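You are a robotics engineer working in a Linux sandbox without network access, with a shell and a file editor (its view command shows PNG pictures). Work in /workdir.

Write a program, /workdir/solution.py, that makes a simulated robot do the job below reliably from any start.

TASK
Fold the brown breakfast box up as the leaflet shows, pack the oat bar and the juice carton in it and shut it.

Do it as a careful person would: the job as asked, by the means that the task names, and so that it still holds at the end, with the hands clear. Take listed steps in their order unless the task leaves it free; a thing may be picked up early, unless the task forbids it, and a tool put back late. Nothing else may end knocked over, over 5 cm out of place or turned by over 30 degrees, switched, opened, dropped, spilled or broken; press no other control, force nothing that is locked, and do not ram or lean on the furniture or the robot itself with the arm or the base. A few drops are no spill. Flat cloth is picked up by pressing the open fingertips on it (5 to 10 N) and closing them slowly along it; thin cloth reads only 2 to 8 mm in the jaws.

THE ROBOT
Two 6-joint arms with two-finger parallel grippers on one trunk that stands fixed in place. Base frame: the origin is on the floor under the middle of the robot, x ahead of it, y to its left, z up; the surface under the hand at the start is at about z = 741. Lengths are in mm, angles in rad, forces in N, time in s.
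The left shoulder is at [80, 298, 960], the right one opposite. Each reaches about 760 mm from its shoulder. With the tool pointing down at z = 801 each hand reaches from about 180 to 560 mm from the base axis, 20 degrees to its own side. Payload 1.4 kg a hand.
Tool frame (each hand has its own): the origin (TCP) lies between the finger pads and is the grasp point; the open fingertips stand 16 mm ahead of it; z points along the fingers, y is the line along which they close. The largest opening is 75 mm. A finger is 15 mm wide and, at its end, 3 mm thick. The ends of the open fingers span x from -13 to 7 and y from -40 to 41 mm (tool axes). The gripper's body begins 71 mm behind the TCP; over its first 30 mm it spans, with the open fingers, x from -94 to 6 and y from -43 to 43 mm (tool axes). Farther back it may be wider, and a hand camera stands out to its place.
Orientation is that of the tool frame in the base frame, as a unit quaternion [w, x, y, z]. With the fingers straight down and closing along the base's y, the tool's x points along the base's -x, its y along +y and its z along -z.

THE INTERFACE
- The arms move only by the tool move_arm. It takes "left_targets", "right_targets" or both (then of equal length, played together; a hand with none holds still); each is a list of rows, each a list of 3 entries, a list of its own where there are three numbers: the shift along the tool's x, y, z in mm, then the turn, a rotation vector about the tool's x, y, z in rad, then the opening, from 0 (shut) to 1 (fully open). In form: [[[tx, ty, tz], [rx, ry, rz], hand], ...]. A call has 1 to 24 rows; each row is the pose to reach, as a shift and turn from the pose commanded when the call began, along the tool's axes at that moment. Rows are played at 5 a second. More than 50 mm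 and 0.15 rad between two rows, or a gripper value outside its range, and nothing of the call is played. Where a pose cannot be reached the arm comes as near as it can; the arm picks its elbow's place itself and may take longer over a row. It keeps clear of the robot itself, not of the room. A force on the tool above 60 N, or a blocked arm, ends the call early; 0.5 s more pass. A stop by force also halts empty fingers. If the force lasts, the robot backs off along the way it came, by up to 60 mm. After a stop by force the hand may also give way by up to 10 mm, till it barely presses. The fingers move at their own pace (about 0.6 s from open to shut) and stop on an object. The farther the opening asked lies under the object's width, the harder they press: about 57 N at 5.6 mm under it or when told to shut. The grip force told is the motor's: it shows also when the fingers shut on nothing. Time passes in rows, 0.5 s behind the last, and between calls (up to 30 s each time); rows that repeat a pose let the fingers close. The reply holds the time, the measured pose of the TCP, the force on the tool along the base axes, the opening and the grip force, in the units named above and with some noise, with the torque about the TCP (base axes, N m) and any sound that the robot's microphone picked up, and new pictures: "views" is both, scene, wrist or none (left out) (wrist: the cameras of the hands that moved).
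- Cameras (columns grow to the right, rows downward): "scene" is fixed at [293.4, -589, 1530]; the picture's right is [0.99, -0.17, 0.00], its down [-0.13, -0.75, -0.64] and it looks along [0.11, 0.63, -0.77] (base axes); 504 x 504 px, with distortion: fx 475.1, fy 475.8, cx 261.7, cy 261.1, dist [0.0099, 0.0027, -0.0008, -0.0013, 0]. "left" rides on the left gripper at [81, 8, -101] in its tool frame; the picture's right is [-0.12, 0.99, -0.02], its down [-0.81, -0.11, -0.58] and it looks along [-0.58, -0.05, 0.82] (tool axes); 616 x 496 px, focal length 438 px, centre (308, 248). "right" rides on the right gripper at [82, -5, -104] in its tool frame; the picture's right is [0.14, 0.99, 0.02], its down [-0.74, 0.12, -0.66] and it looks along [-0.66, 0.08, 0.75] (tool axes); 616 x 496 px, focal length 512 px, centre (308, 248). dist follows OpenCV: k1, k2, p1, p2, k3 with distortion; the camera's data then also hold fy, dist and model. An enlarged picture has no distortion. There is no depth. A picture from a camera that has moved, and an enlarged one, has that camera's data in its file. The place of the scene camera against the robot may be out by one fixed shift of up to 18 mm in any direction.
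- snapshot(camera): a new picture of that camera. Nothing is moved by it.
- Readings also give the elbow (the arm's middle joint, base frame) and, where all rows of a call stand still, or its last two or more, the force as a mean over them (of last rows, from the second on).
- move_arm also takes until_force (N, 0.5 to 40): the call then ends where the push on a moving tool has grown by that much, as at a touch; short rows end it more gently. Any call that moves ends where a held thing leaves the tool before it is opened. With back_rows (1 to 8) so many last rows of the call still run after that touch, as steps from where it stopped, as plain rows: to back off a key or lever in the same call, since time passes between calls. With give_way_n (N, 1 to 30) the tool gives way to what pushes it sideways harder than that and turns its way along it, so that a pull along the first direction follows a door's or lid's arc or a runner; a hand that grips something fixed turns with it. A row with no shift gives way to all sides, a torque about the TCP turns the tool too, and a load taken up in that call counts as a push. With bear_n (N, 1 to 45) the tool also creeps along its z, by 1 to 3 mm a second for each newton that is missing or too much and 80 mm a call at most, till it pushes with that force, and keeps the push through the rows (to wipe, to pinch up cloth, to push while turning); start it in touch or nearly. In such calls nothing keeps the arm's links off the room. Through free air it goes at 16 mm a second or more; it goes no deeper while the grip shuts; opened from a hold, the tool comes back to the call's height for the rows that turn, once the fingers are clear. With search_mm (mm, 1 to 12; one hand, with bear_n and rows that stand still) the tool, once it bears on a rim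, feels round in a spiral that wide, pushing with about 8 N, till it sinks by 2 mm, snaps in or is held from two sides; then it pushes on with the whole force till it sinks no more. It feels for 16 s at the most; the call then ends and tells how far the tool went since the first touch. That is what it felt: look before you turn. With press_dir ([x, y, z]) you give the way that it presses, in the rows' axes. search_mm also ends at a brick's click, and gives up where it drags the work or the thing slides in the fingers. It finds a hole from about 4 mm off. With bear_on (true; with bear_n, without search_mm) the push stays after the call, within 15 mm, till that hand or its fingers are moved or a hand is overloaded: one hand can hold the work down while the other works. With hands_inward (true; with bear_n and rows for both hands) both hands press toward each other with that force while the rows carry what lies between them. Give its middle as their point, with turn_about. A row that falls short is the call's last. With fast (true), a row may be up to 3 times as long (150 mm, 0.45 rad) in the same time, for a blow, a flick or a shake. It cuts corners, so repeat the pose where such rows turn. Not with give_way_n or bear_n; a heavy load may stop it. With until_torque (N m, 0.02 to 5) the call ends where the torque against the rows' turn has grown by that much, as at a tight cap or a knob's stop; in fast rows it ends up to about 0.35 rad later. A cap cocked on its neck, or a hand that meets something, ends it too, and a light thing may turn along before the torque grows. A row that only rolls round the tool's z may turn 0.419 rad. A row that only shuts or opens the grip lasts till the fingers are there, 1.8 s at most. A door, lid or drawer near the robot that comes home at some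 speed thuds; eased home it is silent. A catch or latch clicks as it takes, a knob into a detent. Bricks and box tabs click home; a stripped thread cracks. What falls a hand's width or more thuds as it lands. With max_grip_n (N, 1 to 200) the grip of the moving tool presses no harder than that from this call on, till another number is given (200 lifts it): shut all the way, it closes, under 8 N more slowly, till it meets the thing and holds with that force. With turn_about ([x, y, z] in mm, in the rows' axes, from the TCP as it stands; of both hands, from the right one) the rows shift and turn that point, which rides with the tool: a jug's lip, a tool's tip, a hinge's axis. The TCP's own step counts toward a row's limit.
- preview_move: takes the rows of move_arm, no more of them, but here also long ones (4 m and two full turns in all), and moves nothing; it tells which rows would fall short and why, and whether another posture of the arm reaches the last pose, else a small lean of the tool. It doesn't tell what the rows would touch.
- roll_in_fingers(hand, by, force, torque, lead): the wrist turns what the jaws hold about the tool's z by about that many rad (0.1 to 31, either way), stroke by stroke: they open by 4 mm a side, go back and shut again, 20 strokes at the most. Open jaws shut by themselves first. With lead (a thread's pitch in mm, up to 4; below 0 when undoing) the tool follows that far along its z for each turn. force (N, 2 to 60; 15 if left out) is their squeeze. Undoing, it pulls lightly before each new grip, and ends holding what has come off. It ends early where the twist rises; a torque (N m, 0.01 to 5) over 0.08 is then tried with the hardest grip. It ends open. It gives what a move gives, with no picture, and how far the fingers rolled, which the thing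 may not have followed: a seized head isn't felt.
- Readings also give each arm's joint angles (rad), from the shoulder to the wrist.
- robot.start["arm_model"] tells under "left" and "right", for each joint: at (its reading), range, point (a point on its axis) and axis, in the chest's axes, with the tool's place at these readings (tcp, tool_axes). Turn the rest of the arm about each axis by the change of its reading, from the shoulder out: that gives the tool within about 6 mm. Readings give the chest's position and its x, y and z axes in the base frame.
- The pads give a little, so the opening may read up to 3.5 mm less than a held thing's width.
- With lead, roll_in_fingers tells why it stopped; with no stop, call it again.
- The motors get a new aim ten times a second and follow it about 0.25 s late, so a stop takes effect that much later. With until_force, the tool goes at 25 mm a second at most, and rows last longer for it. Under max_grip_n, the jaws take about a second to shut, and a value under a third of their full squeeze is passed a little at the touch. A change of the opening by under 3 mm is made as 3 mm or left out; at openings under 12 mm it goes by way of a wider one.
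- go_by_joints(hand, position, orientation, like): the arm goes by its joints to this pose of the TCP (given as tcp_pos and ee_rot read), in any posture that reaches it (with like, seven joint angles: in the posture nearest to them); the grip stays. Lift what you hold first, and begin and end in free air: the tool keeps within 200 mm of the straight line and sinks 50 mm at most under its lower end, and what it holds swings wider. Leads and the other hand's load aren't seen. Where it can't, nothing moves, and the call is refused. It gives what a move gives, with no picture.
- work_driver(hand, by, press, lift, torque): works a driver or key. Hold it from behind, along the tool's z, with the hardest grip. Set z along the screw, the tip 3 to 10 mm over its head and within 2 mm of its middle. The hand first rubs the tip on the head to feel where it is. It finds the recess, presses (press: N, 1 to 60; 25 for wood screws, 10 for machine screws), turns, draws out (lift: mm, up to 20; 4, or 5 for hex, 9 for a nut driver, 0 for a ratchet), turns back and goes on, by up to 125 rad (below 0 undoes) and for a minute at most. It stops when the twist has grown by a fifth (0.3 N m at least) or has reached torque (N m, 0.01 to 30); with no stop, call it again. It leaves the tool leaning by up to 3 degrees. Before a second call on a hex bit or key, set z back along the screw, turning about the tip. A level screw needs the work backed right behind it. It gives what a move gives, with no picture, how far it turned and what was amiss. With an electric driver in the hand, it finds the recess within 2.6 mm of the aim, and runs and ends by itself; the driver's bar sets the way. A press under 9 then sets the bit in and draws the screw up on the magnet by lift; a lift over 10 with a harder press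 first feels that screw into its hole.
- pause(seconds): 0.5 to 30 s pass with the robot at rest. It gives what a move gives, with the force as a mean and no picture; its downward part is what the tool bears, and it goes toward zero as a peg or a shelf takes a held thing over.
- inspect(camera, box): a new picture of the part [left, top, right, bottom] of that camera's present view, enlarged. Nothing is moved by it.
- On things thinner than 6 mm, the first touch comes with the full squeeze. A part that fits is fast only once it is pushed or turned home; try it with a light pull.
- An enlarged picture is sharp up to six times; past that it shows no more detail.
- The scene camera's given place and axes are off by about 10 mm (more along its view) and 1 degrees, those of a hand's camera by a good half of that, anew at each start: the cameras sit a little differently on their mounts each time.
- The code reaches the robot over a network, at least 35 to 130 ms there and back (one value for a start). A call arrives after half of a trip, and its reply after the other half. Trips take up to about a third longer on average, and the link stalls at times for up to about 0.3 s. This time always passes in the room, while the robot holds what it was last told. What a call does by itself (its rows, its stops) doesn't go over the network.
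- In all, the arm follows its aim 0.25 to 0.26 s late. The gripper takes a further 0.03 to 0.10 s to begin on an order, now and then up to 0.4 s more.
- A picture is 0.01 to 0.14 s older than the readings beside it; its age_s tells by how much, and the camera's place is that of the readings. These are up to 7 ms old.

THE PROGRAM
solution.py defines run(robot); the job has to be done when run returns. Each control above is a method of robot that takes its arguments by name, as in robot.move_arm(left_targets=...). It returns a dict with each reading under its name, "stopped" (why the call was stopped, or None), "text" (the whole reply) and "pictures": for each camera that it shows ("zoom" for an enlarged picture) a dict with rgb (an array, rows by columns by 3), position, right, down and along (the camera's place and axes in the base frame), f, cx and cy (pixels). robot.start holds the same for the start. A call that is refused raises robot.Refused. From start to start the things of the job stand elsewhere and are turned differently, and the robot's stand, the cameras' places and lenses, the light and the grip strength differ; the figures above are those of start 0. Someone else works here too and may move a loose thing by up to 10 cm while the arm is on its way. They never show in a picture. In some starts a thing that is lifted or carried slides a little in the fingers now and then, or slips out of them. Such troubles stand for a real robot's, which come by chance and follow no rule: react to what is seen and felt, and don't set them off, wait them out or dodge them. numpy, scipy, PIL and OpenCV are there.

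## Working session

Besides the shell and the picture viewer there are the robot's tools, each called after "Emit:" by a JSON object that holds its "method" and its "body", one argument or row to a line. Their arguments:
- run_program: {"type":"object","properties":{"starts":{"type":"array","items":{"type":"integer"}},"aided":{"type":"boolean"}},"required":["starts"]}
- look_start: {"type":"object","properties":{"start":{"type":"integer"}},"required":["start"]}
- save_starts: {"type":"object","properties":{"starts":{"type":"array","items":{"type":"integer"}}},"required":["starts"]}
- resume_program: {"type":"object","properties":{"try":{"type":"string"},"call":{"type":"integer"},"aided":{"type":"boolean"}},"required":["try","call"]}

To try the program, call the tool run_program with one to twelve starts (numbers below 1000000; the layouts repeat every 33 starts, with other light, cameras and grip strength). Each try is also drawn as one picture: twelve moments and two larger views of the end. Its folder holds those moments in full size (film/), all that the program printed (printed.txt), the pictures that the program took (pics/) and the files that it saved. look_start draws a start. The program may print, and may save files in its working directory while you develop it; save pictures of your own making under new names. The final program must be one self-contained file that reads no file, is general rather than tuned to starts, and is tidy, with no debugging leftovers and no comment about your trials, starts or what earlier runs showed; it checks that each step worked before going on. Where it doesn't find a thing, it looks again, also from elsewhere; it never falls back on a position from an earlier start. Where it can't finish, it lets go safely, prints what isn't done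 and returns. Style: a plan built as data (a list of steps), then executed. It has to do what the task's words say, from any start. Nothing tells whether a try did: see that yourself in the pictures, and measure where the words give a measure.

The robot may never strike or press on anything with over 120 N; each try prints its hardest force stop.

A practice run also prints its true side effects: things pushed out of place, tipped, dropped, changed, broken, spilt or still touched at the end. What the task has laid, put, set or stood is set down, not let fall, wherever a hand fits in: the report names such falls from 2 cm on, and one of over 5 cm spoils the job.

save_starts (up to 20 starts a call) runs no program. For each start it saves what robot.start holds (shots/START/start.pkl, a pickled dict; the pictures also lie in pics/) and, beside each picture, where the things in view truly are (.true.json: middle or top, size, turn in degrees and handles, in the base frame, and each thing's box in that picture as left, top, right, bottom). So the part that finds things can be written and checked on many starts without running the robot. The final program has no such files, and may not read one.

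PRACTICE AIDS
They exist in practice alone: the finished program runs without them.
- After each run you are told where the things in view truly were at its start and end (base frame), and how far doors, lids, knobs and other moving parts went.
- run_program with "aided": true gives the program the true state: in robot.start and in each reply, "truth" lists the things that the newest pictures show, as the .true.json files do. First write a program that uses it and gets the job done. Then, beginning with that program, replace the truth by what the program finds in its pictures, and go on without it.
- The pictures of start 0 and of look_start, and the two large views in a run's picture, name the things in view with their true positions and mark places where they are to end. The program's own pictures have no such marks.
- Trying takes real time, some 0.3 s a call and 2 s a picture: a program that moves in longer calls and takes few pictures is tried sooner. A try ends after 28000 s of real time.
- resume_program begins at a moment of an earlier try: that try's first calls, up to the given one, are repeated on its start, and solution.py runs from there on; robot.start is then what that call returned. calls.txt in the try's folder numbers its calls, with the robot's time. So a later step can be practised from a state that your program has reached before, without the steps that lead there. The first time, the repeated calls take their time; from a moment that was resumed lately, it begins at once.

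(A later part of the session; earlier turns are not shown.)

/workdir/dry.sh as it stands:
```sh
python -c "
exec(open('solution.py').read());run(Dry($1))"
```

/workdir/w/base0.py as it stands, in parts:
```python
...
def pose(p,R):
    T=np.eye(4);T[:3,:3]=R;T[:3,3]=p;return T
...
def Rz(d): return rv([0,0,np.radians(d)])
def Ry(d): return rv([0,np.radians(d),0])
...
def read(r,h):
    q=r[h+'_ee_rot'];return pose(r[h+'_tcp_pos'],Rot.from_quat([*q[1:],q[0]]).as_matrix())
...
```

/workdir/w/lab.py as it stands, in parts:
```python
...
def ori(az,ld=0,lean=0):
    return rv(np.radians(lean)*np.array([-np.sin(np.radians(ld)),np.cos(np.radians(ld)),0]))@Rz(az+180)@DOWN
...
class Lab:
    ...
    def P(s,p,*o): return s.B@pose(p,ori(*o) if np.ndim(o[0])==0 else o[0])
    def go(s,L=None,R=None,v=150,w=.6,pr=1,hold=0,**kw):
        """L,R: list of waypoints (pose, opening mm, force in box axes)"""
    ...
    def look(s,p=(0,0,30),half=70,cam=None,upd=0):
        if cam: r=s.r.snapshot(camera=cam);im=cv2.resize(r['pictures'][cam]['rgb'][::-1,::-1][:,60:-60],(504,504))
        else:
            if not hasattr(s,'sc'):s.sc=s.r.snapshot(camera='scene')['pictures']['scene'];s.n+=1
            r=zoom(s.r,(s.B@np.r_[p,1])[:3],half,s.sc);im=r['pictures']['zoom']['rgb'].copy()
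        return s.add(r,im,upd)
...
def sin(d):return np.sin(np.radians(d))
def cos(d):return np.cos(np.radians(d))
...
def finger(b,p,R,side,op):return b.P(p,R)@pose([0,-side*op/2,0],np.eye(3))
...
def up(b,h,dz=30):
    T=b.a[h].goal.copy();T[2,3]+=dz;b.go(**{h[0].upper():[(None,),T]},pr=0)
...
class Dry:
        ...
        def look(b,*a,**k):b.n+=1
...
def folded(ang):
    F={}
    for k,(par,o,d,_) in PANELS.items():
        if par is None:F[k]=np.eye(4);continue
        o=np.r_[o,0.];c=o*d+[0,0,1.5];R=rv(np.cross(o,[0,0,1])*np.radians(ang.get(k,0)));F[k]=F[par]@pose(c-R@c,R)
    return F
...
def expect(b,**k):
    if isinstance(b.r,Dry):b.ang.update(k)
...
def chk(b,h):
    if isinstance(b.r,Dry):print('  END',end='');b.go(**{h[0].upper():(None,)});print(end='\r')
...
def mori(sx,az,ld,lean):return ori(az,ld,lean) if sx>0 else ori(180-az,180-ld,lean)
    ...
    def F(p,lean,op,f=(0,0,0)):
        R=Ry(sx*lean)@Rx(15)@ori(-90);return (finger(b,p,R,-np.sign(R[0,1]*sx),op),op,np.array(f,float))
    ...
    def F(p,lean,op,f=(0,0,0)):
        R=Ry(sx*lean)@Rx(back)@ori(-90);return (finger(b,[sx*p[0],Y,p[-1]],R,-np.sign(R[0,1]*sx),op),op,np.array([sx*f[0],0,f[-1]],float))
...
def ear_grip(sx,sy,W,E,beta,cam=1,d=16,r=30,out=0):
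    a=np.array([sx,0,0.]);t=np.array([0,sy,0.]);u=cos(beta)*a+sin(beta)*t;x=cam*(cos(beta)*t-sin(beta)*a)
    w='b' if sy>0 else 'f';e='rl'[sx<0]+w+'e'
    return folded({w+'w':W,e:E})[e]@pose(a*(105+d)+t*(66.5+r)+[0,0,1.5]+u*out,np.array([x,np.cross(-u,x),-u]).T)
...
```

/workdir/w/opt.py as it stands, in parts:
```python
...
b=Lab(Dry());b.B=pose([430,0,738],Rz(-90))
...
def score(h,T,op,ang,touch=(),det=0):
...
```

Emit:
{"method": "resume_program", "body": {
  "try": "054_start6",
  "call": 230,
  "aided": true
}}

```text
start 6: the program crashed; ended at 537 s after 50 calls; force stops 0; side effects: juice carton was let fall 2 cm into its place; picture: runs/059_start6/film.png
truly, at the start (base frame, mm): brown breakfast box middle [405.0, 51.0, 734.0], turned -86.0 degrees; oat bar middle [398.0, 422.0, 742.0], turned -111.0 degrees; brown breakfast box inside top [409.0, 51.0, 735.0], turned -86.0 degrees; juice carton middle [639.0, -189.0, 748.0], turned -176.0 degrees; brown breakfast box left front ear middle [297.0, 179.0, 734.0], turned to -0.0 degrees (shut 90.0, open 0.0); brown breakfast box left outer wall middle [396.0, 194.0, 734.0], turned to 0.0 degrees (shut 90.0, open 0.0); brown breakfast box left wall top middle [393.0, 231.0, 734.0], turned to 0.0 degrees (shut 90.0, open 0.0); brown breakfast box left inner wall middle [391.0, 269.0, 734.0], turned to 0.0 degrees (shut 90.0, open 0.0); brown breakfast box front wall middle [304.0, 45.0, 734.0], turned to 0.0 degrees (shut 90.0, open 0.0); brown breakfast box left back ear middle [496.0, 192.0, 734.0], turned to 0.0 degrees (shut 90.0, open 0.0); brown breakfast box back wall middle [506.0, 57.0, 734.0], turned to -0.0 degrees (shut 90.0, open 0.0); brown breakfast box right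 inner wall middle [418.0, -167.0, 734.0], turned to 0.0 degrees (shut 90.0, open 0.0); brown breakfast box right front ear middle [314.0, -90.0, 734.0], turned to -0.0 degrees (shut 90.0, open 0.0); brown breakfast box right outer wall middle [414.0, -92.0, 734.0], turned to 0.0 degrees (shut 90.0, open 0.0); brown breakfast box right wall top middle [416.0, -130.0, 734.0], turned to 0.0 degrees (shut 90.0, open 0.0); brown breakfast box left lid wing middle [598.0, 186.0, 734.0], turned to 0.0 degrees (shut 90.0, open 0.0)
truly, at the end (base frame, mm): brown breakfast box middle [380.0, 34.0, 734.0], turned -136.0 degrees; brown breakfast box inside top [382.0, 32.0, 735.0], turned -136.0 degrees; juice carton middle [465.0, -167.0, 748.0], turned 167.0 degrees; brown breakfast box right back ear middle [329.0, -65.0, 767.0], turned to 89.6 degrees (shut 90.0, open 0.0); brown breakfast box right lid wing middle [335.0, -97.0, 869.0], turned to 3.2 degrees (shut 90.0, open 0.0); brown breakfast box back wall middle [426.0, -13.0, 769.0], turned to 90.0 degrees (shut 90.0, open 0.0); brown breakfast box right outer wall middle [301.0, -41.0, 769.0], turned to 89.6 degrees (shut 90.0, open 0.0); brown breakfast box right inner wall middle [307.0, -36.0, 769.0], turned to 89.2 degrees (shut 90.0, open 0.0); brown breakfast box right wall top middle [304.0, -39.0, 803.0], turned to 90.2 degrees (shut 90.0, open 0.0); brown breakfast box lid middle [425.0, -12.0, 868.0], turned to 1.1 degrees (shut 90.0, open 0.0); brown breakfast box right front ear middle [279.0, -13.0, 767.0], turned to 89.6 degrees (shut 90.0, open 0.0); brown breakfast box left front ear middle [430.0, 134.0, 767.0], turned to 89.6 degrees (shut 90.0, open 0.0); brown breakfast box left wall top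 middle [455.0, 108.0, 803.0], turned to 85.1 degrees (shut 90.0, open 0.0); brown breakfast box front wall middle [333.0, 82.0, 768.0], turned to 90.4 degrees (shut 90.0, open 0.0); brown breakfast box left outer wall middle [458.0, 110.0, 769.0], turned to 89.6 degrees (shut 90.0, open 0.0); brown breakfast box tuck flap middle [423.0, -11.0, 964.0], turned to 0.0 degrees (shut 90.0, open 0.0)
truly, parts that move: brown breakfast box left front ear turns from 90 (shut) to 0 (open) degrees: -0 at the start, -0 to 89.6 on the way, 89.6 at the end; brown breakfast box left outer wall turns from 90 (shut) to 0 (open) degrees: 0 at the start, 0 to 89.6 on the way, 89.6 at the end; brown breakfast box left wall top turns from 90 (shut) to 0 (open) degrees: 0 at the start, 0 to 85.2 on the way, 85.1 at the end; brown breakfast box left inner wall turns from 90 (shut) to 0 (open) degrees: 0 at the start, 0 to 94.3 on the way, 94.3 at the end; brown breakfast box front wall turns from 90 (shut) to 0 (open) degrees: 0 at the start, 0 to 90.5 on the way, 90.4 at the end; brown breakfast box left back ear turns from 90 (shut) to 0 (open) degrees: 0 at the start, 0 to 0 on the way, 0 at the end; brown breakfast box back wall turns from 90 (shut) to 0 (open) degrees: -0 at the start, -0 to 90 on the way, 90 at the end; brown breakfast box right inner wall turns from 90 (shut) to 0 (open) degrees: 0 at the start, 0 to 89.2 on the way, 89.2 at the end
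9. ] err [-3.5 -2.7 -2.6] f [ 0.2 -0.1  0.2] op 0.8
   # 23  box [0. 0. 0.] -0.0 t0
24 l [-18.9   6.    9. ] err [ -6.7 -18.   -2.1] f [0.6 3.  0.2] op 48.1
25 l [-18.9   6.  100. ] err [ 0.1 -1.7 -0.5] f [-1.1  0.2  1.3] op 48.3
   # 26  box [0.5 2.1 0. ] -0.2 t0
27 l [-20. -28.  10.] err [-4.7  1.1 -3.9] f [ 0.1 -0.3  0.9] op 0.0
28 l [-20.  17.  10.] err [-2.4 -1.9 -1.5] f [ 0.4  0.3 -0.4] op 0.0
   # 29  box [-0. -0.  0.] 0.0 t0
30 l [-20.   0. 110.] err [-0.   1.3 -1.9] f [-0.2 -0.3  0.6] op 0.0
   # 31  box [0. 0. 0.] -0.0 t0
35 l [-35.  -66.5  46.5] err [-3.  -4.1 -2.2] f [0.4 0.2 0.1] op 2.2
37 l [-35.  -66.5  46.5] err [ 0.1 -2.9 -0.7] f [0.2 0.3 1.3] op 2.2
   # 39  box [ 5.7 -4.1  0. ] 0.4 t0
   # 42  box [0. 0. 0.] 0.0 t0
43 r [ 44.1 316.9  14.2] err [ 0.2 -0.3 -0.5] f [ 0.5 -0.5  1.4] op 75.1
43 r [ 44.1 316.9  14.2] err [ 0.2 -0.3 -0.5] f [ 0.5 -0.5  1.4] op 75.1
44 r [ 44.1 316.9  14.2] err [-0.3 -1.  -1.3] f [-0.   0.2 -0.2] op 56.7
6.0
45 r [ 44.1 316.9  40. ] err [  6.7  -6.6 -13.8] f [ 0.4 -0.2  2.7] op 53.2
   # 46  box [0.1 0.1 0. ] 0.1 t0
   CLEAR 47 arm 191 [16, 15] body 1
   !! 47 ['stopped in row 9 (right hand): the held thing left the tool; the commanded pose is now the measured one'] stopped in row 9 (right hand): the held thing left the tool; the commanded pose is now the measured one
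47 r [ 29.7 -12.  100. ] err [109.2 118.9 -27. ] f [-18.6 -38.    4.5] op 44.0
   # 48  box [  8.  -23.3   0. ] -11.1 t0
49 r [ 29.7 -12.   17.2] err [123.  120.6 -13. ] f [ 24.  -74.2 181.5] op 31.1
   CLEAR 50 arm 119 [25, 10] body -11
Traceback (most recent call last):
  File "solution.py", line 6, in run
    pack(b,'right',(639,-189),-86,(88,52,30),7,(30,-12),yl=16);b.go(R=pose([330,-300,880],ori(180,180,15)),pr=0);carry(b,(440,0,-90),90)
    ~~~~^^^^^^^^^^^^^^^^^^^^^^^^^^^^^^^^^^^^^^^^^^^^^^^^^^^^^^
  File "<string>", line 443, in pack
  File "<string>", line 107, in settle
  File "<string>", line 243, in play2
  File "<string>", line 168, in play
  File "<string>", line 96, in play
Refused: row 1 steps farther than a row can; nothing moved
```

View /workdir/w/m.png

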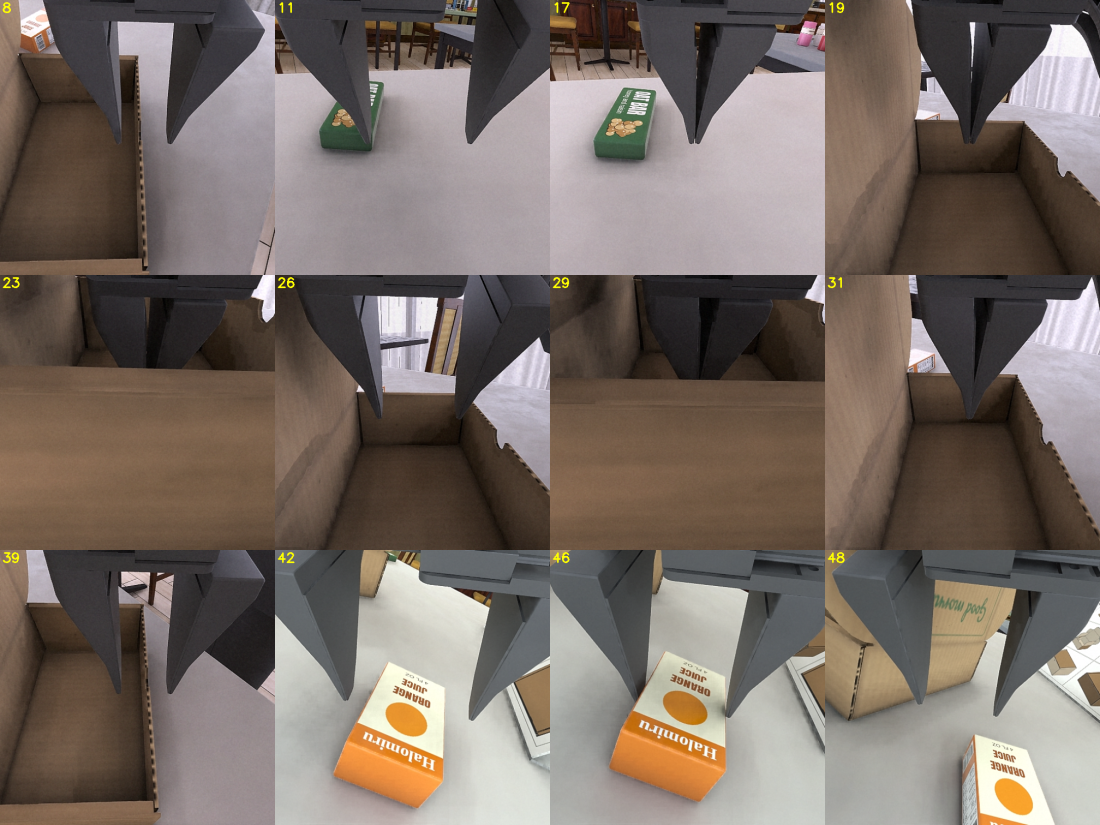

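```bash
cd /workdir; cat w/top.py; echo ------; cat w/t6.py; python w/top.py | tail -22
```

```text
exec(open('/workdir/w/base0.py').read());exec(open('/workdir/w/vis0.py').read())
import json,glob,sys
ims=[]
for n in map(int,sys.argv[1:]):
    s=pickle.load(open(f'shots/{n}/start.pkl','rb'));th={}
    for f in glob.glob(f'shots/{n}/pics/*.true.json'):
        for t in json.load(open(f))['things']:th[t['name']]=t
    b=th['brown breakfast box'];z=b['centre'][2];B=pose(b['centre'],Rz(b['yaw']))
    k=3.2;v,u=np.mgrid[:330,:440];P=np.stack([1056-v*k,704-u*k,0*u+z],-1).reshape(-1,3)
    p=s['pictures']['scene'];uv=proj(p,cam(p),P).reshape(330,440,2).astype('f');im=cv2.remap(p['rgb'],uv,None,1)
    f=lambda Q:np.round(np.c_[(704-Q[:,1])/k,(1056-Q[:,0])/k]).astype('int32')
    cv2.polylines(im,[f(OUT@B[:2,:2].T+B[:2,3])],1,(255,255,0))
    for nm in('oat bar','juice carton'):
        if nm in th:t=th[nm];cv2.polylines(im,[f((np.array([[1,1],[1,-1],[-1,-1],[-1,1]])*t['size'][:2]/2)@Rz(t['yaw'])[:2,:2].T+t['centre'][:2])],1,(255,0,255))
    for q in f(np.array([[60,300],[60,-300],[400,0]])):cv2.circle(im,tuple(q),4,(255,0,0),-1)
    cv2.putText(im,f"{n} {b['centre'][:2]} {b['yaw']}",(4,16),0,.5,(0,255,255),1);ims.append(im)
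cv2.imwrite('w/m.png',np.vstack([np.hstack(ims[i:i+4]) for i in range(0,len(ims),4)])[...,::-1])
------
__name__='x'
exec(open('/workdir/w/t5.py').read())
s,log,n=pickle.load(open('/workdir/runs/005_start6/log.pkl','rb'))
from scipy.optimize import least_squares
for h,rng in (('left',range(2,35)),('right',range(61,112))):
    def data(x):
        E=[];S=[];G=[]
        for i in rng:
            X=pose(x[:3],rv(x[3:]/1e3));c=X@log[i][0][h];cp=X@log[i-1][0][h];q=ik(h,c)
            if q is None:E.append(np.zeros(6));S.append(np.zeros(6));G.append(np.zeros(6));continue
            dq=q-ik(h,mix(cp,c,.8));dq2=q-ik(h,mix(cp,c,.98))
            E.append(ik(h,read(log[i][1],h))-q);S.append(np.sign(dq)*(abs(dq)>.05)*(dq*dq2>0)*(q[2]>.7));G.append(grav(h,q))
        return np.array(E)*1e3,np.array(S),np.array(G)
    def res(x,pr=0):
        E,S,G=data(x);out=[]
        for j in range(6):
            ok=S0[:,j]!=0;A=np.c_[-S0[:,j],-S0[:,j]*abs(G[:,j]),G[:,j]][ok];k=np.linalg.lstsq(A,E[ok,j],rcond=1e-4)[0];r=A@k-E[ok,j];out.append(r)
            if pr:print(h,j,ok.sum(),k,r.std().round(1),G[:,j].min().round(1),G[:,j].max().round(1))
        return np.concatenate(out)
    X=[read(log[i][1],h)@np.linalg.inv(log[i][0][h]) for i in rng];x=np.mean([np.r_[T[:3,3],logR(T[:3,:3])*1e3] for T in X],0)
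    S0=data(x)[1];r=least_squares(res,x,diff_step=1e-3,loss='soft_l1');print(r.x);res(r.x,1)
for h in SIDE:
  D=[o for o in O if o[0]==h];Q=np.array([ik(h,o[1]) for o in D]);G=np.array([grav(h,q) for q in Q])
  ft=dict(off=Q*0+1,grav=G,dq=np.clip(np.array([o[5] for o in D])/.01,-1,1)*(abs(G)<.3),sg=np.tanh(G/.2),lin=Q-Q.mean(0))
  for names,base in((['off','dq','grav'],1),(['off','dq','grav','sg'],1),(['off','dq','grav','sg','lin'],1)):
    def errs(x):
        out=[]
        for i,o in enumerate(D):
            c=np.array([60,300*SIDE[h],900]);R=rv(x[:3]/1e3)
            T=pose(c-R@c+x[3:6],R)@fk(h,Q[i]+sum(x[12+6*k:18+6*k]*ft[n][i] for k,n in enumerate(names))/1e3)@np.linalg.inv(o[1])@o[2]@pose(x[9:12],rv(x[6:9]/1e3))
            E=np.linalg.inv(o[3])@T;out.append(np.r_[logR(E[:3,:3])*200,(E@[0,0,150,1])[:3]-[0,0,150]])
        return np.array(out)
    sg=np.array([30 if base else .01]*6+[10]*6+[60]*6+[10]*6*(len(names)-1));x=sg*0;w=np.ones((len(D),1))
    for it in range(3):
        e=errs(x);J=np.stack([(errs(x+k)-e)*w for k in np.eye(len(x))],-1)
        x=x-np.linalg.lstsq(np.vstack([J.reshape(-1,len(x)),np.diag(1/sg)]),np.r_[(e*w).ravel(),x/sg],rcond=None)[0]
        w=(abs(errs(x)).max(1)<4)[:,None]
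    print(h,names,w.sum(),np.sqrt(((errs(x)*w)**2).mean(0)));print('      ',x.round(1).reshape(-1,6).tolist())Traceback (most recent call last):
  File "/workdir/w/top.py", line 17, in <module>
    cv2.imwrite('w/m.png',np.vstack([np.hstack(ims[i:i+4]) for i in range(0,len(ims),4)])[...,::-1])
                          ~~~~~~~~~^^^^^^^^^^^^^^^^^^^^^^^^^^^^^^^^^^^^^^^^^^^^^^^^^^^^^^
    return _nx.concatenate(arrs, 0, dtype=dtype, casting=casting)
           ~~~~~~~~~~~~~~~^^^^^^^^^^^^^^^^^^^^^^^^^^^^^^^^^^^^^^^
ValueError: need at least one array to concatenate
```

View /workdir/w/m.png

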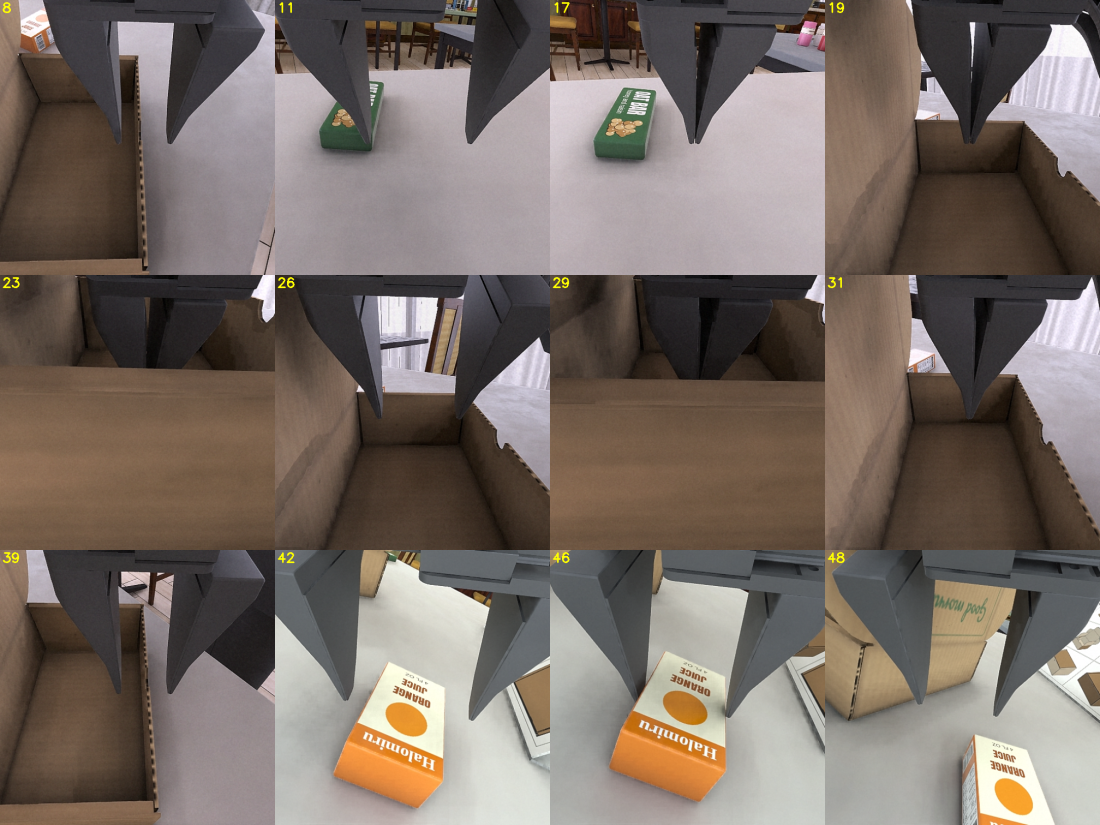

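```bash
cd /workdir; python w/top.py $(seq 0 19); python w/t6.py 2>&1 | tail -12 | cut -c1-330 | sed -n '1,2p;7,8p'
```

```text
left ['off', 'dq', 'grav'] 52 [0.6 0.8 0.6 1.  0.9 0.7]
       [[0.3, -14.3, -0.3, 16.8, -1.5, -5.9], [-4.2, -1.7, -1.1, -0.3, -0.6, -4.3], [7.7, -1.4, 3.8, 75.1, 29.9, 2.1], [-3.1, 0.0, 0.0, -5.2, -3.1, -6.7], [-0.0, 0.7, -1.1, 16.8, 12.1, 0.0]]
right ['off', 'dq', 'grav'] 53 [0.9 0.7 0.6 1.1 1.  0.9]
       [[-1.0, -17.9, 0.1, 10.4, 0.8, -2.8], [5.8, -3.0, -4.0, -1.4, -0.9, 0.5], [0.6, 3.9, 24.6, 29.1, -8.3, -34.6], [-1.8, 0.0, 0.0, -5.0, -3.8, -6.1], [-0.0, 0.7, -3.5, 13.3, 18.0, 0.0]]
```

View /workdir/w/m.png

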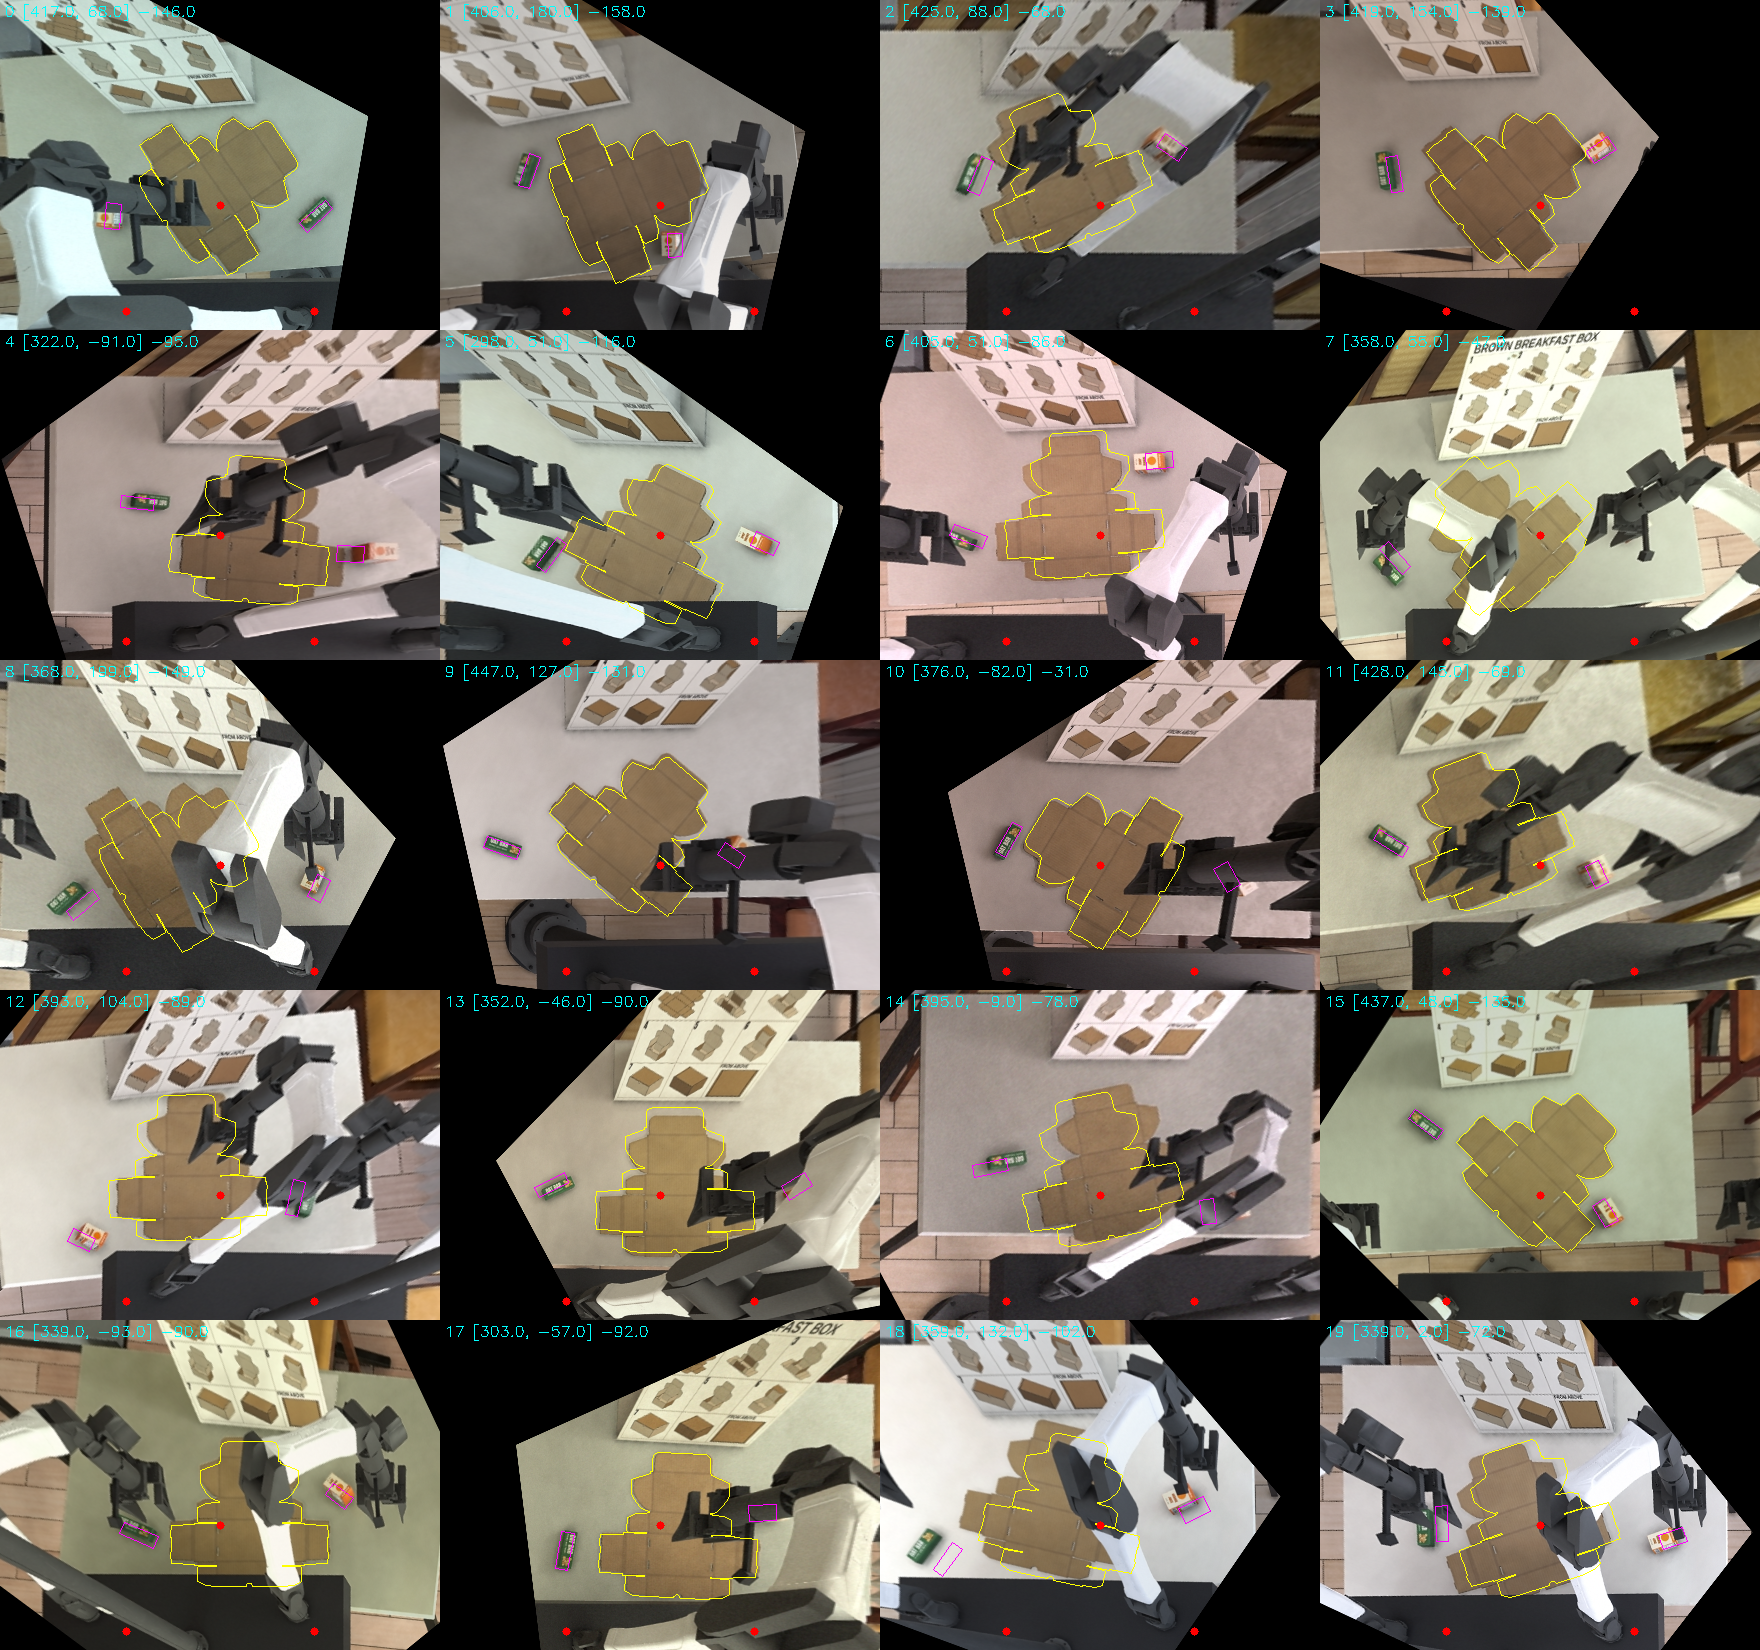

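```bash
cd /workdir; python - <<'E'
exec(open('w/opt.py').read())
print('initial pinch')
for yaw in(-105,-115,-125):
  b.B=pose([330,0,738],Rz(yaw))
  for E in(45,55):
    print(yaw,E,[(beta,score('right',b.B@ear_grip(1,1,0,E,beta,-1,16,34),30,{'rbe':E},('rbe',),1)) for beta in(35,42)])
print('hold')
for x0 in(430,480):
  b.B=pose([x0,0,738],Rz(-90))
  for E in(20,45,65):print(x0,E,score('right',b.B@ear_grip(1,1,92,E,40,-1,16,34),3,{'rbe':E,'bw':92},('rbe',),1))
for x0 in(430,480):
  b.B=pose([x0,0,738],Rz(-90));print('scoop',x0)
  for ld in(-15,-30,-45,-60):
   print(ld,[(az,score('right',b.P([60,-122,8],az,ld,55),0,{'bw':92,'fw':20},('fw',),1)) for az in(ld-90,ld-45,ld)])
E
```

```text
initial pinch
-105 45 [(35, {'table': -5, 'rlw': -5, 'joint': 18, 'rbe': 36}), (42, {'table': -13, 'rlw': -13, 'joint': -7, 'l': 25})]
-105 55 [(35, {'table': 4, 'rlw': 4, 'joint': 18, 'l': 36}), (42, {'table': -6, 'rlw': -6, 'joint': -6, 'l': 24})]
-115 45 [(35, {'table': -5, 'rlw': -5, 'rbe': 36, 'l': 38}), (42, {'table': -13, 'rlw': -13, 'l': 25, 'joint': 26})]
-115 55 [(35, {'table': 4, 'rlw': 4, 'l': 36, 'rbe': 36}), (42, {'table': -6, 'rlw': -6, 'l': 24, 'joint': 25})]
-125 45 [(35, {'table': -5, 'rlw': -5, 'rbe': 36, 'l': 38}), (42, {'table': -13, 'rlw': -13, 'l': 25, 'rbe': 38})]
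-125 55 [(35, {'table': 4, 'rlw': 4, 'l': 36, 'rbe': 36}), (42, {'table': -6, 'rlw': -6, 'l': 24, 'rbe': 38})]
hold
430 20 {'rlw': -16, 'rbe': 12, 'l': 27, 'table': 30}
430 45 {'rlw': -10, 'rbe': 12, 'l': 25, 'table': 27}
430 65 {'rlw': 6, 'rbe': 12, 'l': 22, 'table': 26}
480 20 {'rlw': -16, 'rbe': 12, 'l': 27, 'table': 30}
480 45 {'rlw': -10, 'rbe': 12, 'l': 25, 'table': 27}
480 65 {'rlw': 6, 'rbe': 12, 'l': 22, 'table': 26}
scoop 430
-15 [(-105, {'rfe': -8, 'fw': -5, 'robot': 11, 'table': 23}), (-60, {'fw': -3, 'rfe': -1, 'table': 12, 'robot': 22}), (-15, {'table': -10, 'fw': -3, 'rfe': 10, 'robot': 28})]
-30 [(-120, {'rfe': -9, 'fw': -5, 'robot': 1, 'table': 23}), (-75, {'fw': -7, 'rfe': 3, 'robot': 6, 'table': 12}), (-30, {'table': -10, 'fw': -6, 'rfe': 11, 'robot': 11})]
-45 [(-135, {'robot': -12, 'rfe': -8, 'fw': -7, 'joint': 4}), (-90, {'fw': -3, 'robot': -1, 'table': 12, 'rfe': 14}), (-45, {'table': -10, 'fw': -1, 'robot': 4, 'joint': 19})]
-60 [(-150, {'robot': -20, 'fw': -6, 'joint': -3, 'rfe': 11}), (-105, {'fw': -7, 'robot': -4, 'table': 12, 'joint': 17}), (-60, {'table': -10, 'fw': 1, 'robot': 3, 'joint': 22})]
scoop 480
-15 [(-105, {'rfe': -8, 'fw': -5, 'table': 23, 'row': 23}), (-60, {'fw': -3, 'rfe': -1, 'table': 12, 'robot': 51}), (-15, {'table': -10, 'fw': -3, 'rfe': 10, 'joint': 46})]
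-30 [(-120, {'rfe': -9, 'fw': -5, 'table': 23, 'robot': 31}), (-75, {'fw': -7, 'rfe': 3, 'table': 12, 'robot': 35}), (-30, {'table': -10, 'fw': -6, 'rfe': 11, 'robot': 34})]
-45 [(-135, {'rfe': -8, 'fw': -7, 'robot': 16, 'table': 23}), (-90, {'fw': -3, 'table': 12, 'rfe': 14, 'robot': 23}), (-45, {'table': -10, 'fw': -1, 'robot': 20, 'rfe': 21})]
-60 [(-150, {'fw': -6, 'robot': -2, 'rfe': 11, 'joint': 13}), (-105, {'fw': -7, 'robot': 12, 'table': 12, 'rfe': 24}), (-60, {'table': -10, 'fw': 1, 'robot': 14, 'joint': 32})]
```

```bash
cd /workdir; grep -h "hold(b\|flick(b\|ear_lift(b\|ear_sweep(b\|side_wall(b" runs/0{24,26,28,30,31,35,53,54}_start6/solution.py 2>/dev/null | cut -c1-260; ls runs/024_start6; cat >> w/lab.py <<'E'
def back_up(b,sx,to,A=66):
    h='right' if sx>0 else 'left';k=h[0].upper();o='left' if sx>0 else 'right';O=o[0].upper();go=lambda W,**kw:b.go(**{k:W},**kw);y=103;E=45
    R=ori(-90,90-90*sx,90-E)@Ry(22);side=np.sign(R[0,1]*sx);F=lambda p,op:(finger(b,p,R,side,op),op)
    pt=lambda r,a,d=1.5:[sx*(105+r*cos(a)+d*sin(a)),y,1.5+r*sin(a)-d*cos(a)]
    go([F([sx*185,y,35],36),F([sx*180,y,7],36),F([sx*148,y,7],36),F(pt(42,25),36),F(pt(38,E),30),F(pt(16,E),20),F(pt(16,E),12)],v=80,pr=0)
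    T=pose(pt(16,E,0),R);go((b.B@T,0),hold=3,max_grip_n=200)
    e=h[0]+'be';ang=lambda a:{'bw':a,e:E};G=inv(folded(ang(0))[e])@T;M=lambda a:b.B@folded(ang(a))[e]@G
    up(b,o);b.go(**{O:b.P([-240*sx,-30,80],-90,0,0)},pr=0)
    go([M(a) for a in np.linspace(0,A,7)[1:]],pr=0)
    b.B=pose([*to[:2],b.B[2,3]],Rz(to[2]));go(M(A),v=60);b.expect(**ang(A));Bc=b.B.copy();b.look(cam=h,upd=1)
    W=b.ang.get('bw',A);H=lambda W,out=0:b.B@ear_grip(-sx,1,W,0,45,d=22,r=38,out=out)
    b.go(**{O:[(H(W,70),40),H(W)]},pr=0);b.go(**{O:(None,0)},hold=3);b.look(cam=o)
    go([(None,25),(None,25),b.a[h].goal@pose([0,0,-70],np.eye(3))],v=80,pr=0)
    b.go(**{O:[(H(a),0,[0,0,-3]) for a in np.linspace(W,94,4)]});b.expect(bw=92,**{e:20});b.look(cam=h,upd=1)
def front_up(b,sx,G,A=105):
    h='right' if sx>0 else 'left';k=h[0].upper();O='L' if sx>0 else 'R';go=lambda W,**kw:b.go(**{k:W},**kw)
    tilt=lambda a:b.B@pose([-108*sx,0,0],Ry(-a*sx))@pose([108*sx,0,0],np.eye(3))
    g=lambda W,E,out=0:ear_grip(sx,-1,W,E,35,d=20,r=34,out=out);sh=lambda x,z:pose([sx*x,0,z],np.eye(3))
    b.go(**{O:(tilt(8)@G,0),k:[(tilt(8)@sh(60,50)@g(0,40),50),tilt(8)@sh(50,-14)@g(0,40)]},pr=0);b.look(cam=h)
    go([tilt(8)@sh(8,-14)@g(0,40),(tilt(8)@sh(0,-6)@g(0,40),24)],v=50,pr=0);b.look(cam=h);go((tilt(8)@g(0,40),0),hold=3);b.look(cam=h)
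    b.go(**{O:(b.B@G,0,[0,0,-5]),k:(b.B@g(0,48),0)},v=60,pr=0);E=lambda W:np.interp(W,[0,60,A],[48,15,-20])
    go([(b.B@g(W,E(W)),0,[0,0,-2]) for W in np.linspace(0,A,8)]);b.expect(fw=A,**{h[0]+'fe':-20});chk(b,h);b.look(cam=h)
    go([b.B@g(80,-5),b.B@g(55,0),(None,25),(None,25),b.B@g(55,0,70)],v=80,pr=0);b.expect(fw=52,**{h[0]+'fe':0});b.look(cam=h,upd=1)
def front_press(b,sx,A1=160,F=20,X=-20):
    h='right' if sx>0 else 'left';k=h[0].upper();O='L' if sx>0 else 'R';go=lambda W,**kw:b.go(**{k:W},**kw);P=lambda p,l:b.P([X*sx,*p],mori(sx,0,-90,l))
    pt=lambda A,r=56,d=3:P([-66.5-r*cos(A)-d*sin(A),1.5+r*sin(A)-d*cos(A)],np.interp(A,[40,140],[25,5]))
    f=lambda A,F:(F or np.interp(A,[50,90,140],[0,3,4.5]))*np.array([-.6*sx*sin(A)*(A<135),sin(A)*(1 if A<135 else .4),cos(A)-.3*(A<135)])
    W=lambda A,F=None:(pt(A),0,f(A,F));H=lambda A,F=None:(None,0,f(A,F)*[-.7,-.7,0]+[0,0,-5])
    go([(P([-135,100],15),0),P([-130,25],22)],pr=0)
    S=[55,65,78,90,100,110,120,130];b.go(**{k:[W(A) for A in S],O:[H(A) for A in S]},v=60);b.look(cam=h)
    b.go(**{k:[W(142,F),W(A1,F)],O:H(A1,F)},v=40);b.look(cam=h);b.r.pause(seconds=15);b.look(cam=h);b.expect(fw=160);chk(b,h)
    b.go(**{k:[W(130),W(115)]+[pt(A) for A in(100,85,70,60)]+[P([-110,120],15)],O:(None,0,[0,0,-4])},v=50,pr=0);b.look(cam=h,upd=1)
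E
cat > solution.py <<'E'
exec(open('/workdir/w/lab.py').read())
def run(robot):
    b=Lab(robot);P=b.P;b.expect(rbe=20)
    back_up(b,1,(455,0,-90));G=ear_grip(-1,1,94,0,45,d=22,r=38);front_up(b,1,G);front_press(b,1)
E
sh dry.sh "'024',20" 2>&1 | tail -44
```

```text
    hold(b,'left',(-40,15),(200,200,20))
    flick(b,'right',(167,96),0,(105,96),60)
    ear_lift(b,'right',1,1,70,22)
    up(b,'left');hold(b,'left',(-216,0),(270,0,0),op=54)
    ear_lift(b,'right',1,1,92,22,to=(360,0))
    hold(b,'left',(-216,0),(270,0,0),op=54)
    hold(b,'left',(-50,0),(180,225,25),op=40)
    up(b,'left');hold(b,'left',(-216,0),(270,0,0),op=54)
    ear_lift(b,'right',1,1,68,22,to=(420,0,-108))
    hold(b,'left',(-216,0),(270,0,0),op=54)
    up(b,'left');b.go(R=[P([240,60,130],-90,0,30)],pr=0);hold(b,'right',(60,-25),(0,-45,25),op=40)
    flick(b,'left',(-167,-96),180,(-105,-96),62)
    ear_lift(b,'left',-1,-1,90,-45,to=(430,0,-90))
    hold(b,'right',(180,-20),(270,-45,12),op=60)
    hold(b,'right',(180,-25),(270,-45,12),op=60,f=28)
    ear_sweep(b,1,1,74,8);b.expect(rbe=80)
    ear_sweep(b,1,-1,92,-42);b.expect(rfe=80,fw=90)
    up(b,'left',110);b.go(L=P([-60,-5,110],-95,255,22),pr=0);hold(b,'left',(-60,-5),(-95,255,22),op=24);chk(b,'left');b.look(cam='left',upd=1)
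    flick(b,'right',(250.3,-5),0,(184,-5),55,op=40,back=10)
    ear_sweep(b,-1,1,90,0);b.expect(lbe=80)
    ear_sweep(b,-1,-1,88,-42);b.expect(lfe=80)
    side_wall(b,-1,G)
calls.txt
film
film.png
pics
printed.txt
solution.py
state.pkl
Traceback (most recent call last):
  File "<string>", line 2, in <module>
    exec(open('solution.py').read());run(Dry('024',20))
                                     ~~~^^^^^^^^^^^^^^^
  File "<string>", line 4, in run
  File "<string>", line 458, in back_up
  File "<string>", line 81, in go
  File "<string>", line 26, in solve
RuntimeError: limit left [478.9 196.6 813.5] [-0.   1.2  0.8  1.5  1.1  1. ]
  gap 1 r table:4f2@0.5 rbe:-5f23@0.7
  gap 2 r table:10f2@0.2 rbe:2f2@0.2
  gap 3 l table:-45f2@0.0 base:-9f41@0.1 fw:-7f34@0.1 low:-8f49@0.0
  gap 5 r rbe:3f2@0.0
```

```bash
cd /workdir; python - <<'E'
s=open('w/lab.py').read()
s=s.replace("b.B=pose([*to[:2],b.B[2,3]],Rz(to[2]));go(M(A),v=60)","b.B=pose([390,0,b.B[2,3]],Rz(-90));go(M(A),v=60)").replace("b.go(**{O:[(H(a),0,[0,0,-3]) for a in np.linspace(W,94,4)]});","b.go(**{O:[(H(a),0) for a in np.linspace(W,94,4)],k:b.P([260*sx,0,120],mori(sx,-60,-20,35))});b.B=pose([*to[:2],b.B[2,3]],Rz(to[2]));b.go(**{O:[H(94),(None,0,[0,0,-3])]},v=50);")
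open('w/lab.py','w').write(s)
E
sh dry.sh "'024',20" 2>&1 | tail -34
```

```text
Traceback (most recent call last):
  File "<string>", line 2, in <module>
    exec(open('solution.py').read());run(Dry('024',20))
                                     ~~~^^^^^^^^^^^^^^^
  File "<string>", line 4, in run
  File "<string>", line 468, in front_up
  File "<string>", line 462, in <lambda>
  File "<string>", line 81, in go
  File "<string>", line 26, in solve
RuntimeError: limit right [ 389.  -124.1  768.4] [ 0.   0.7  2.4 -0.2  0.7  2.1]
  gap 1 r table:4f2@0.5 rbe:-5f23@0.7
  gap 2 r table:10f2@0.2 rbe:2f2@0.2
  gap 3 l table:-45f2@0.0 base:-9f41@0.1 fw:-7f34@0.1 low:-8f49@0.0
  gap 5 r rbe:3f2@0.0
  gap 9 l lbe:-2f2@0.1
  gap 12 l lbe:-7f34@0.5
  gap 13 l lbe:10f41@0.9
  gap 15 l lbe:-4f34@0.8
  gap 21 l lbe:-4f34@0.1
  gap 21 r rfe:10f2@1.0
```

```bash
cd /workdir; python - <<'E'
exec(open('w/opt.py').read())
for x0,y0,yaw in((455,0,-90),(455,-50,-90),(455,0,-105)):
  b.B=pose([x0,y0,738],Rz(yaw));print(x0,y0,yaw)
  for cam in(1,-1):
   for beta in(30,40):
    print(' ',cam,beta,[(W,E,list(score('right',b.B@ear_grip(1,-1,W,E,beta,cam,20,34),3,{'bw':92,'fw':W,'rfe':E},('rfe',),1).items())[0]) for W,E in((0,48),(20,45),(40,40),(60,20),(90,0),(105,-20))])
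E
```

```text
455 0 -90
  1 30 [(0, 48, ('rfe', 12)), (20, 45, ('rfe', 12)), (40, 40, ('rfe', 12)), (60, 20, ('table', 6)), (90, 0, ('table', -3)), (105, -20, ('joint', -15))]
  1 40 [(0, 48, ('rfe', 12)), (20, 45, ('rfe', 12)), (40, 40, ('rfe', 12)), (60, 20, ('rfe', 12)), (90, 0, ('rfe', 12)), (105, -20, ('joint', -10))]
  -1 30 [(0, 48, ('joint', -20)), (20, 45, ('joint', -16)), (40, 40, ('joint', -14)), (60, 20, ('joint', 12)), (90, 0, ('table', 4)), (105, -20, ('rfe', 12))]
  -1 40 [(0, 48, ('robot', -28)), (20, 45, ('joint', -5)), (40, 40, ('joint', 0)), (60, 20, ('rfe', 12)), (90, 0, ('rfe', 12)), (105, -20, ('rfe', 12))]
455 -50 -90
  1 30 [(0, 48, ('rfe', 12)), (20, 45, ('rfe', 12)), (40, 40, ('rfe', 12)), (60, 20, ('table', 6)), (90, 0, ('table', -3)), (105, -20, ('table', 2))]
  1 40 [(0, 48, ('rfe', 12)), (20, 45, ('rfe', 12)), (40, 40, ('rfe', 12)), (60, 20, ('rfe', 12)), (90, 0, ('rfe', 12)), (105, -20, ('joint', 10))]
  -1 30 [(0, 48, ('joint', -35)), (20, 45, ('joint', -34)), (40, 40, ('joint', -33)), (60, 20, ('joint', -11)), (90, 0, ('table', 4)), (105, -20, ('rfe', 12))]
  -1 40 [(0, 48, ('joint', -28)), (20, 45, ('joint', -20)), (40, 40, ('joint', -17)), (60, 20, ('joint', 7)), (90, 0, ('rfe', 12)), (105, -20, ('rfe', 12))]
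455 0 -105
  1 30 [(0, 48, ('robot', 1)), (20, 45, ('rfe', 12)), (40, 40, ('rfe', 12)), (60, 20, ('table', 6)), (90, 0, ('joint', -12)), (105, -20, ('joint', -61))]
  1 40 [(0, 48, ('robot', -2)), (20, 45, ('rfe', 12)), (40, 40, ('rfe', 12)), (60, 20, ('rfe', 12)), (90, 0, ('joint', -7)), (105, -20, ('joint', -52))]
  -1 30 [(0, 48, ('robot', -14)), (20, 45, ('rfe', 12)), (40, 40, ('rfe', 12)), (60, 20, ('rfe', 12)), (90, 0, ('table', 4)), (105, -20, ('rfe', 12))]
  -1 40 [(0, 48, ('robot', -25)), (20, 45, ('robot', 8)), (40, 40, ('rfe', 12)), (60, 20, ('rfe', 12)), (90, 0, ('rfe', 12)), (105, -20, ('rfe', 12))]
```

```bash
cd /workdir; sed -i 's/ear_grip(sx,-1,W,E,35,d=20,r=34,out=out)/ear_grip(sx,-1,W,E,42,d=22,r=36,out=out)/; s/np.interp(W,\[0,60,A\],\[48,15,-20\])/np.interp(W,[0,40,80,A],[48,35,-10,-5])/; s/b.B@g(80,-5),b.B@g(55,0),(None,25),(None,25),b.B@g(55,0,70)/b.B@g(80,0),b.B@g(60,5),(None,25),(None,25),b.B@g(58,5,70)/' w/lab.py; sed -i 's/(455,0,-90)/(460,-25,-86)/' solution.py; sh dry.sh "'024',20" 2>&1 | tail -24
```

```text
  gap 1 r table:4f2@0.5 rbe:-5f23@0.7
  gap 2 r table:10f2@0.2 rbe:2f2@0.2
  gap 3 l table:-45f2@0.0 base:-9f41@0.1 fw:-7f34@0.1 low:-8f49@0.0
  gap 5 r rbe:3f2@0.0
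  gap 9 l lbe:-2f2@0.1
  gap 12 l lbe:-7f34@0.5
  gap 13 l lbe:10f41@0.9
  gap 15 l lbe:-4f34@0.7
  gap 21 l lbe:-4f34@0.1
  END  gap 23 r rfe:-1f34@0.3
  gap 25 r rfe:-7f34@0.4
  gap 29 l lbe:-4f28@0.8
  gap 29 r fw:-4f7@0.2
  gap 31 l lbe:-4f28@0.0
  gap 31 r l:7L3@1.0 tf:6L3@1.0 llw:9L3@1.0
   CLEAR 31 arm 3 [21, 10] body 205
  END  gap 34 r fw:1f2@0.1 l:7L3@0.1 tf:6L3@1.0 llw:9L3@0.1
   CLEAR 34 arm 3 [21, 10] body 223
  gap 35 l lbe:-4f28@0.0
  gap 35 r fw:4f2@0.0 tf:9L3@0.0
   CLEAR 35 arm 8 [21, 10] body 115
```

```bash
cd /workdir; sed -i 's/P=lambda p,l:b.P(\[X\*sx,\*p\],mori(sx,0,-90,l))/P=lambda p,l:b.P([X*sx,*p],Ry(12*sx)@mori(sx,0,-90,l))/; s/1.5+r\*sin(A)-d\*cos(A)\],np.interp(A,\[40,140\],\[25,5\]))/1.5+r*sin(A)-d*cos(A)],np.interp(A,[40,140],[25,12]))/' w/lab.py; sh dry.sh "'024',20" 2>&1 | tail -6
```

```text
  gap 29 l lbe:-4f28@0.8
  gap 29 r fw:-4f10@0.3
  gap 31 l lbe:-4f28@0.0
  END  gap 34 r fw:0f2@0.1
  gap 35 l lbe:-4f28@0.0
  gap 35 r fw:3f2@0.0
```

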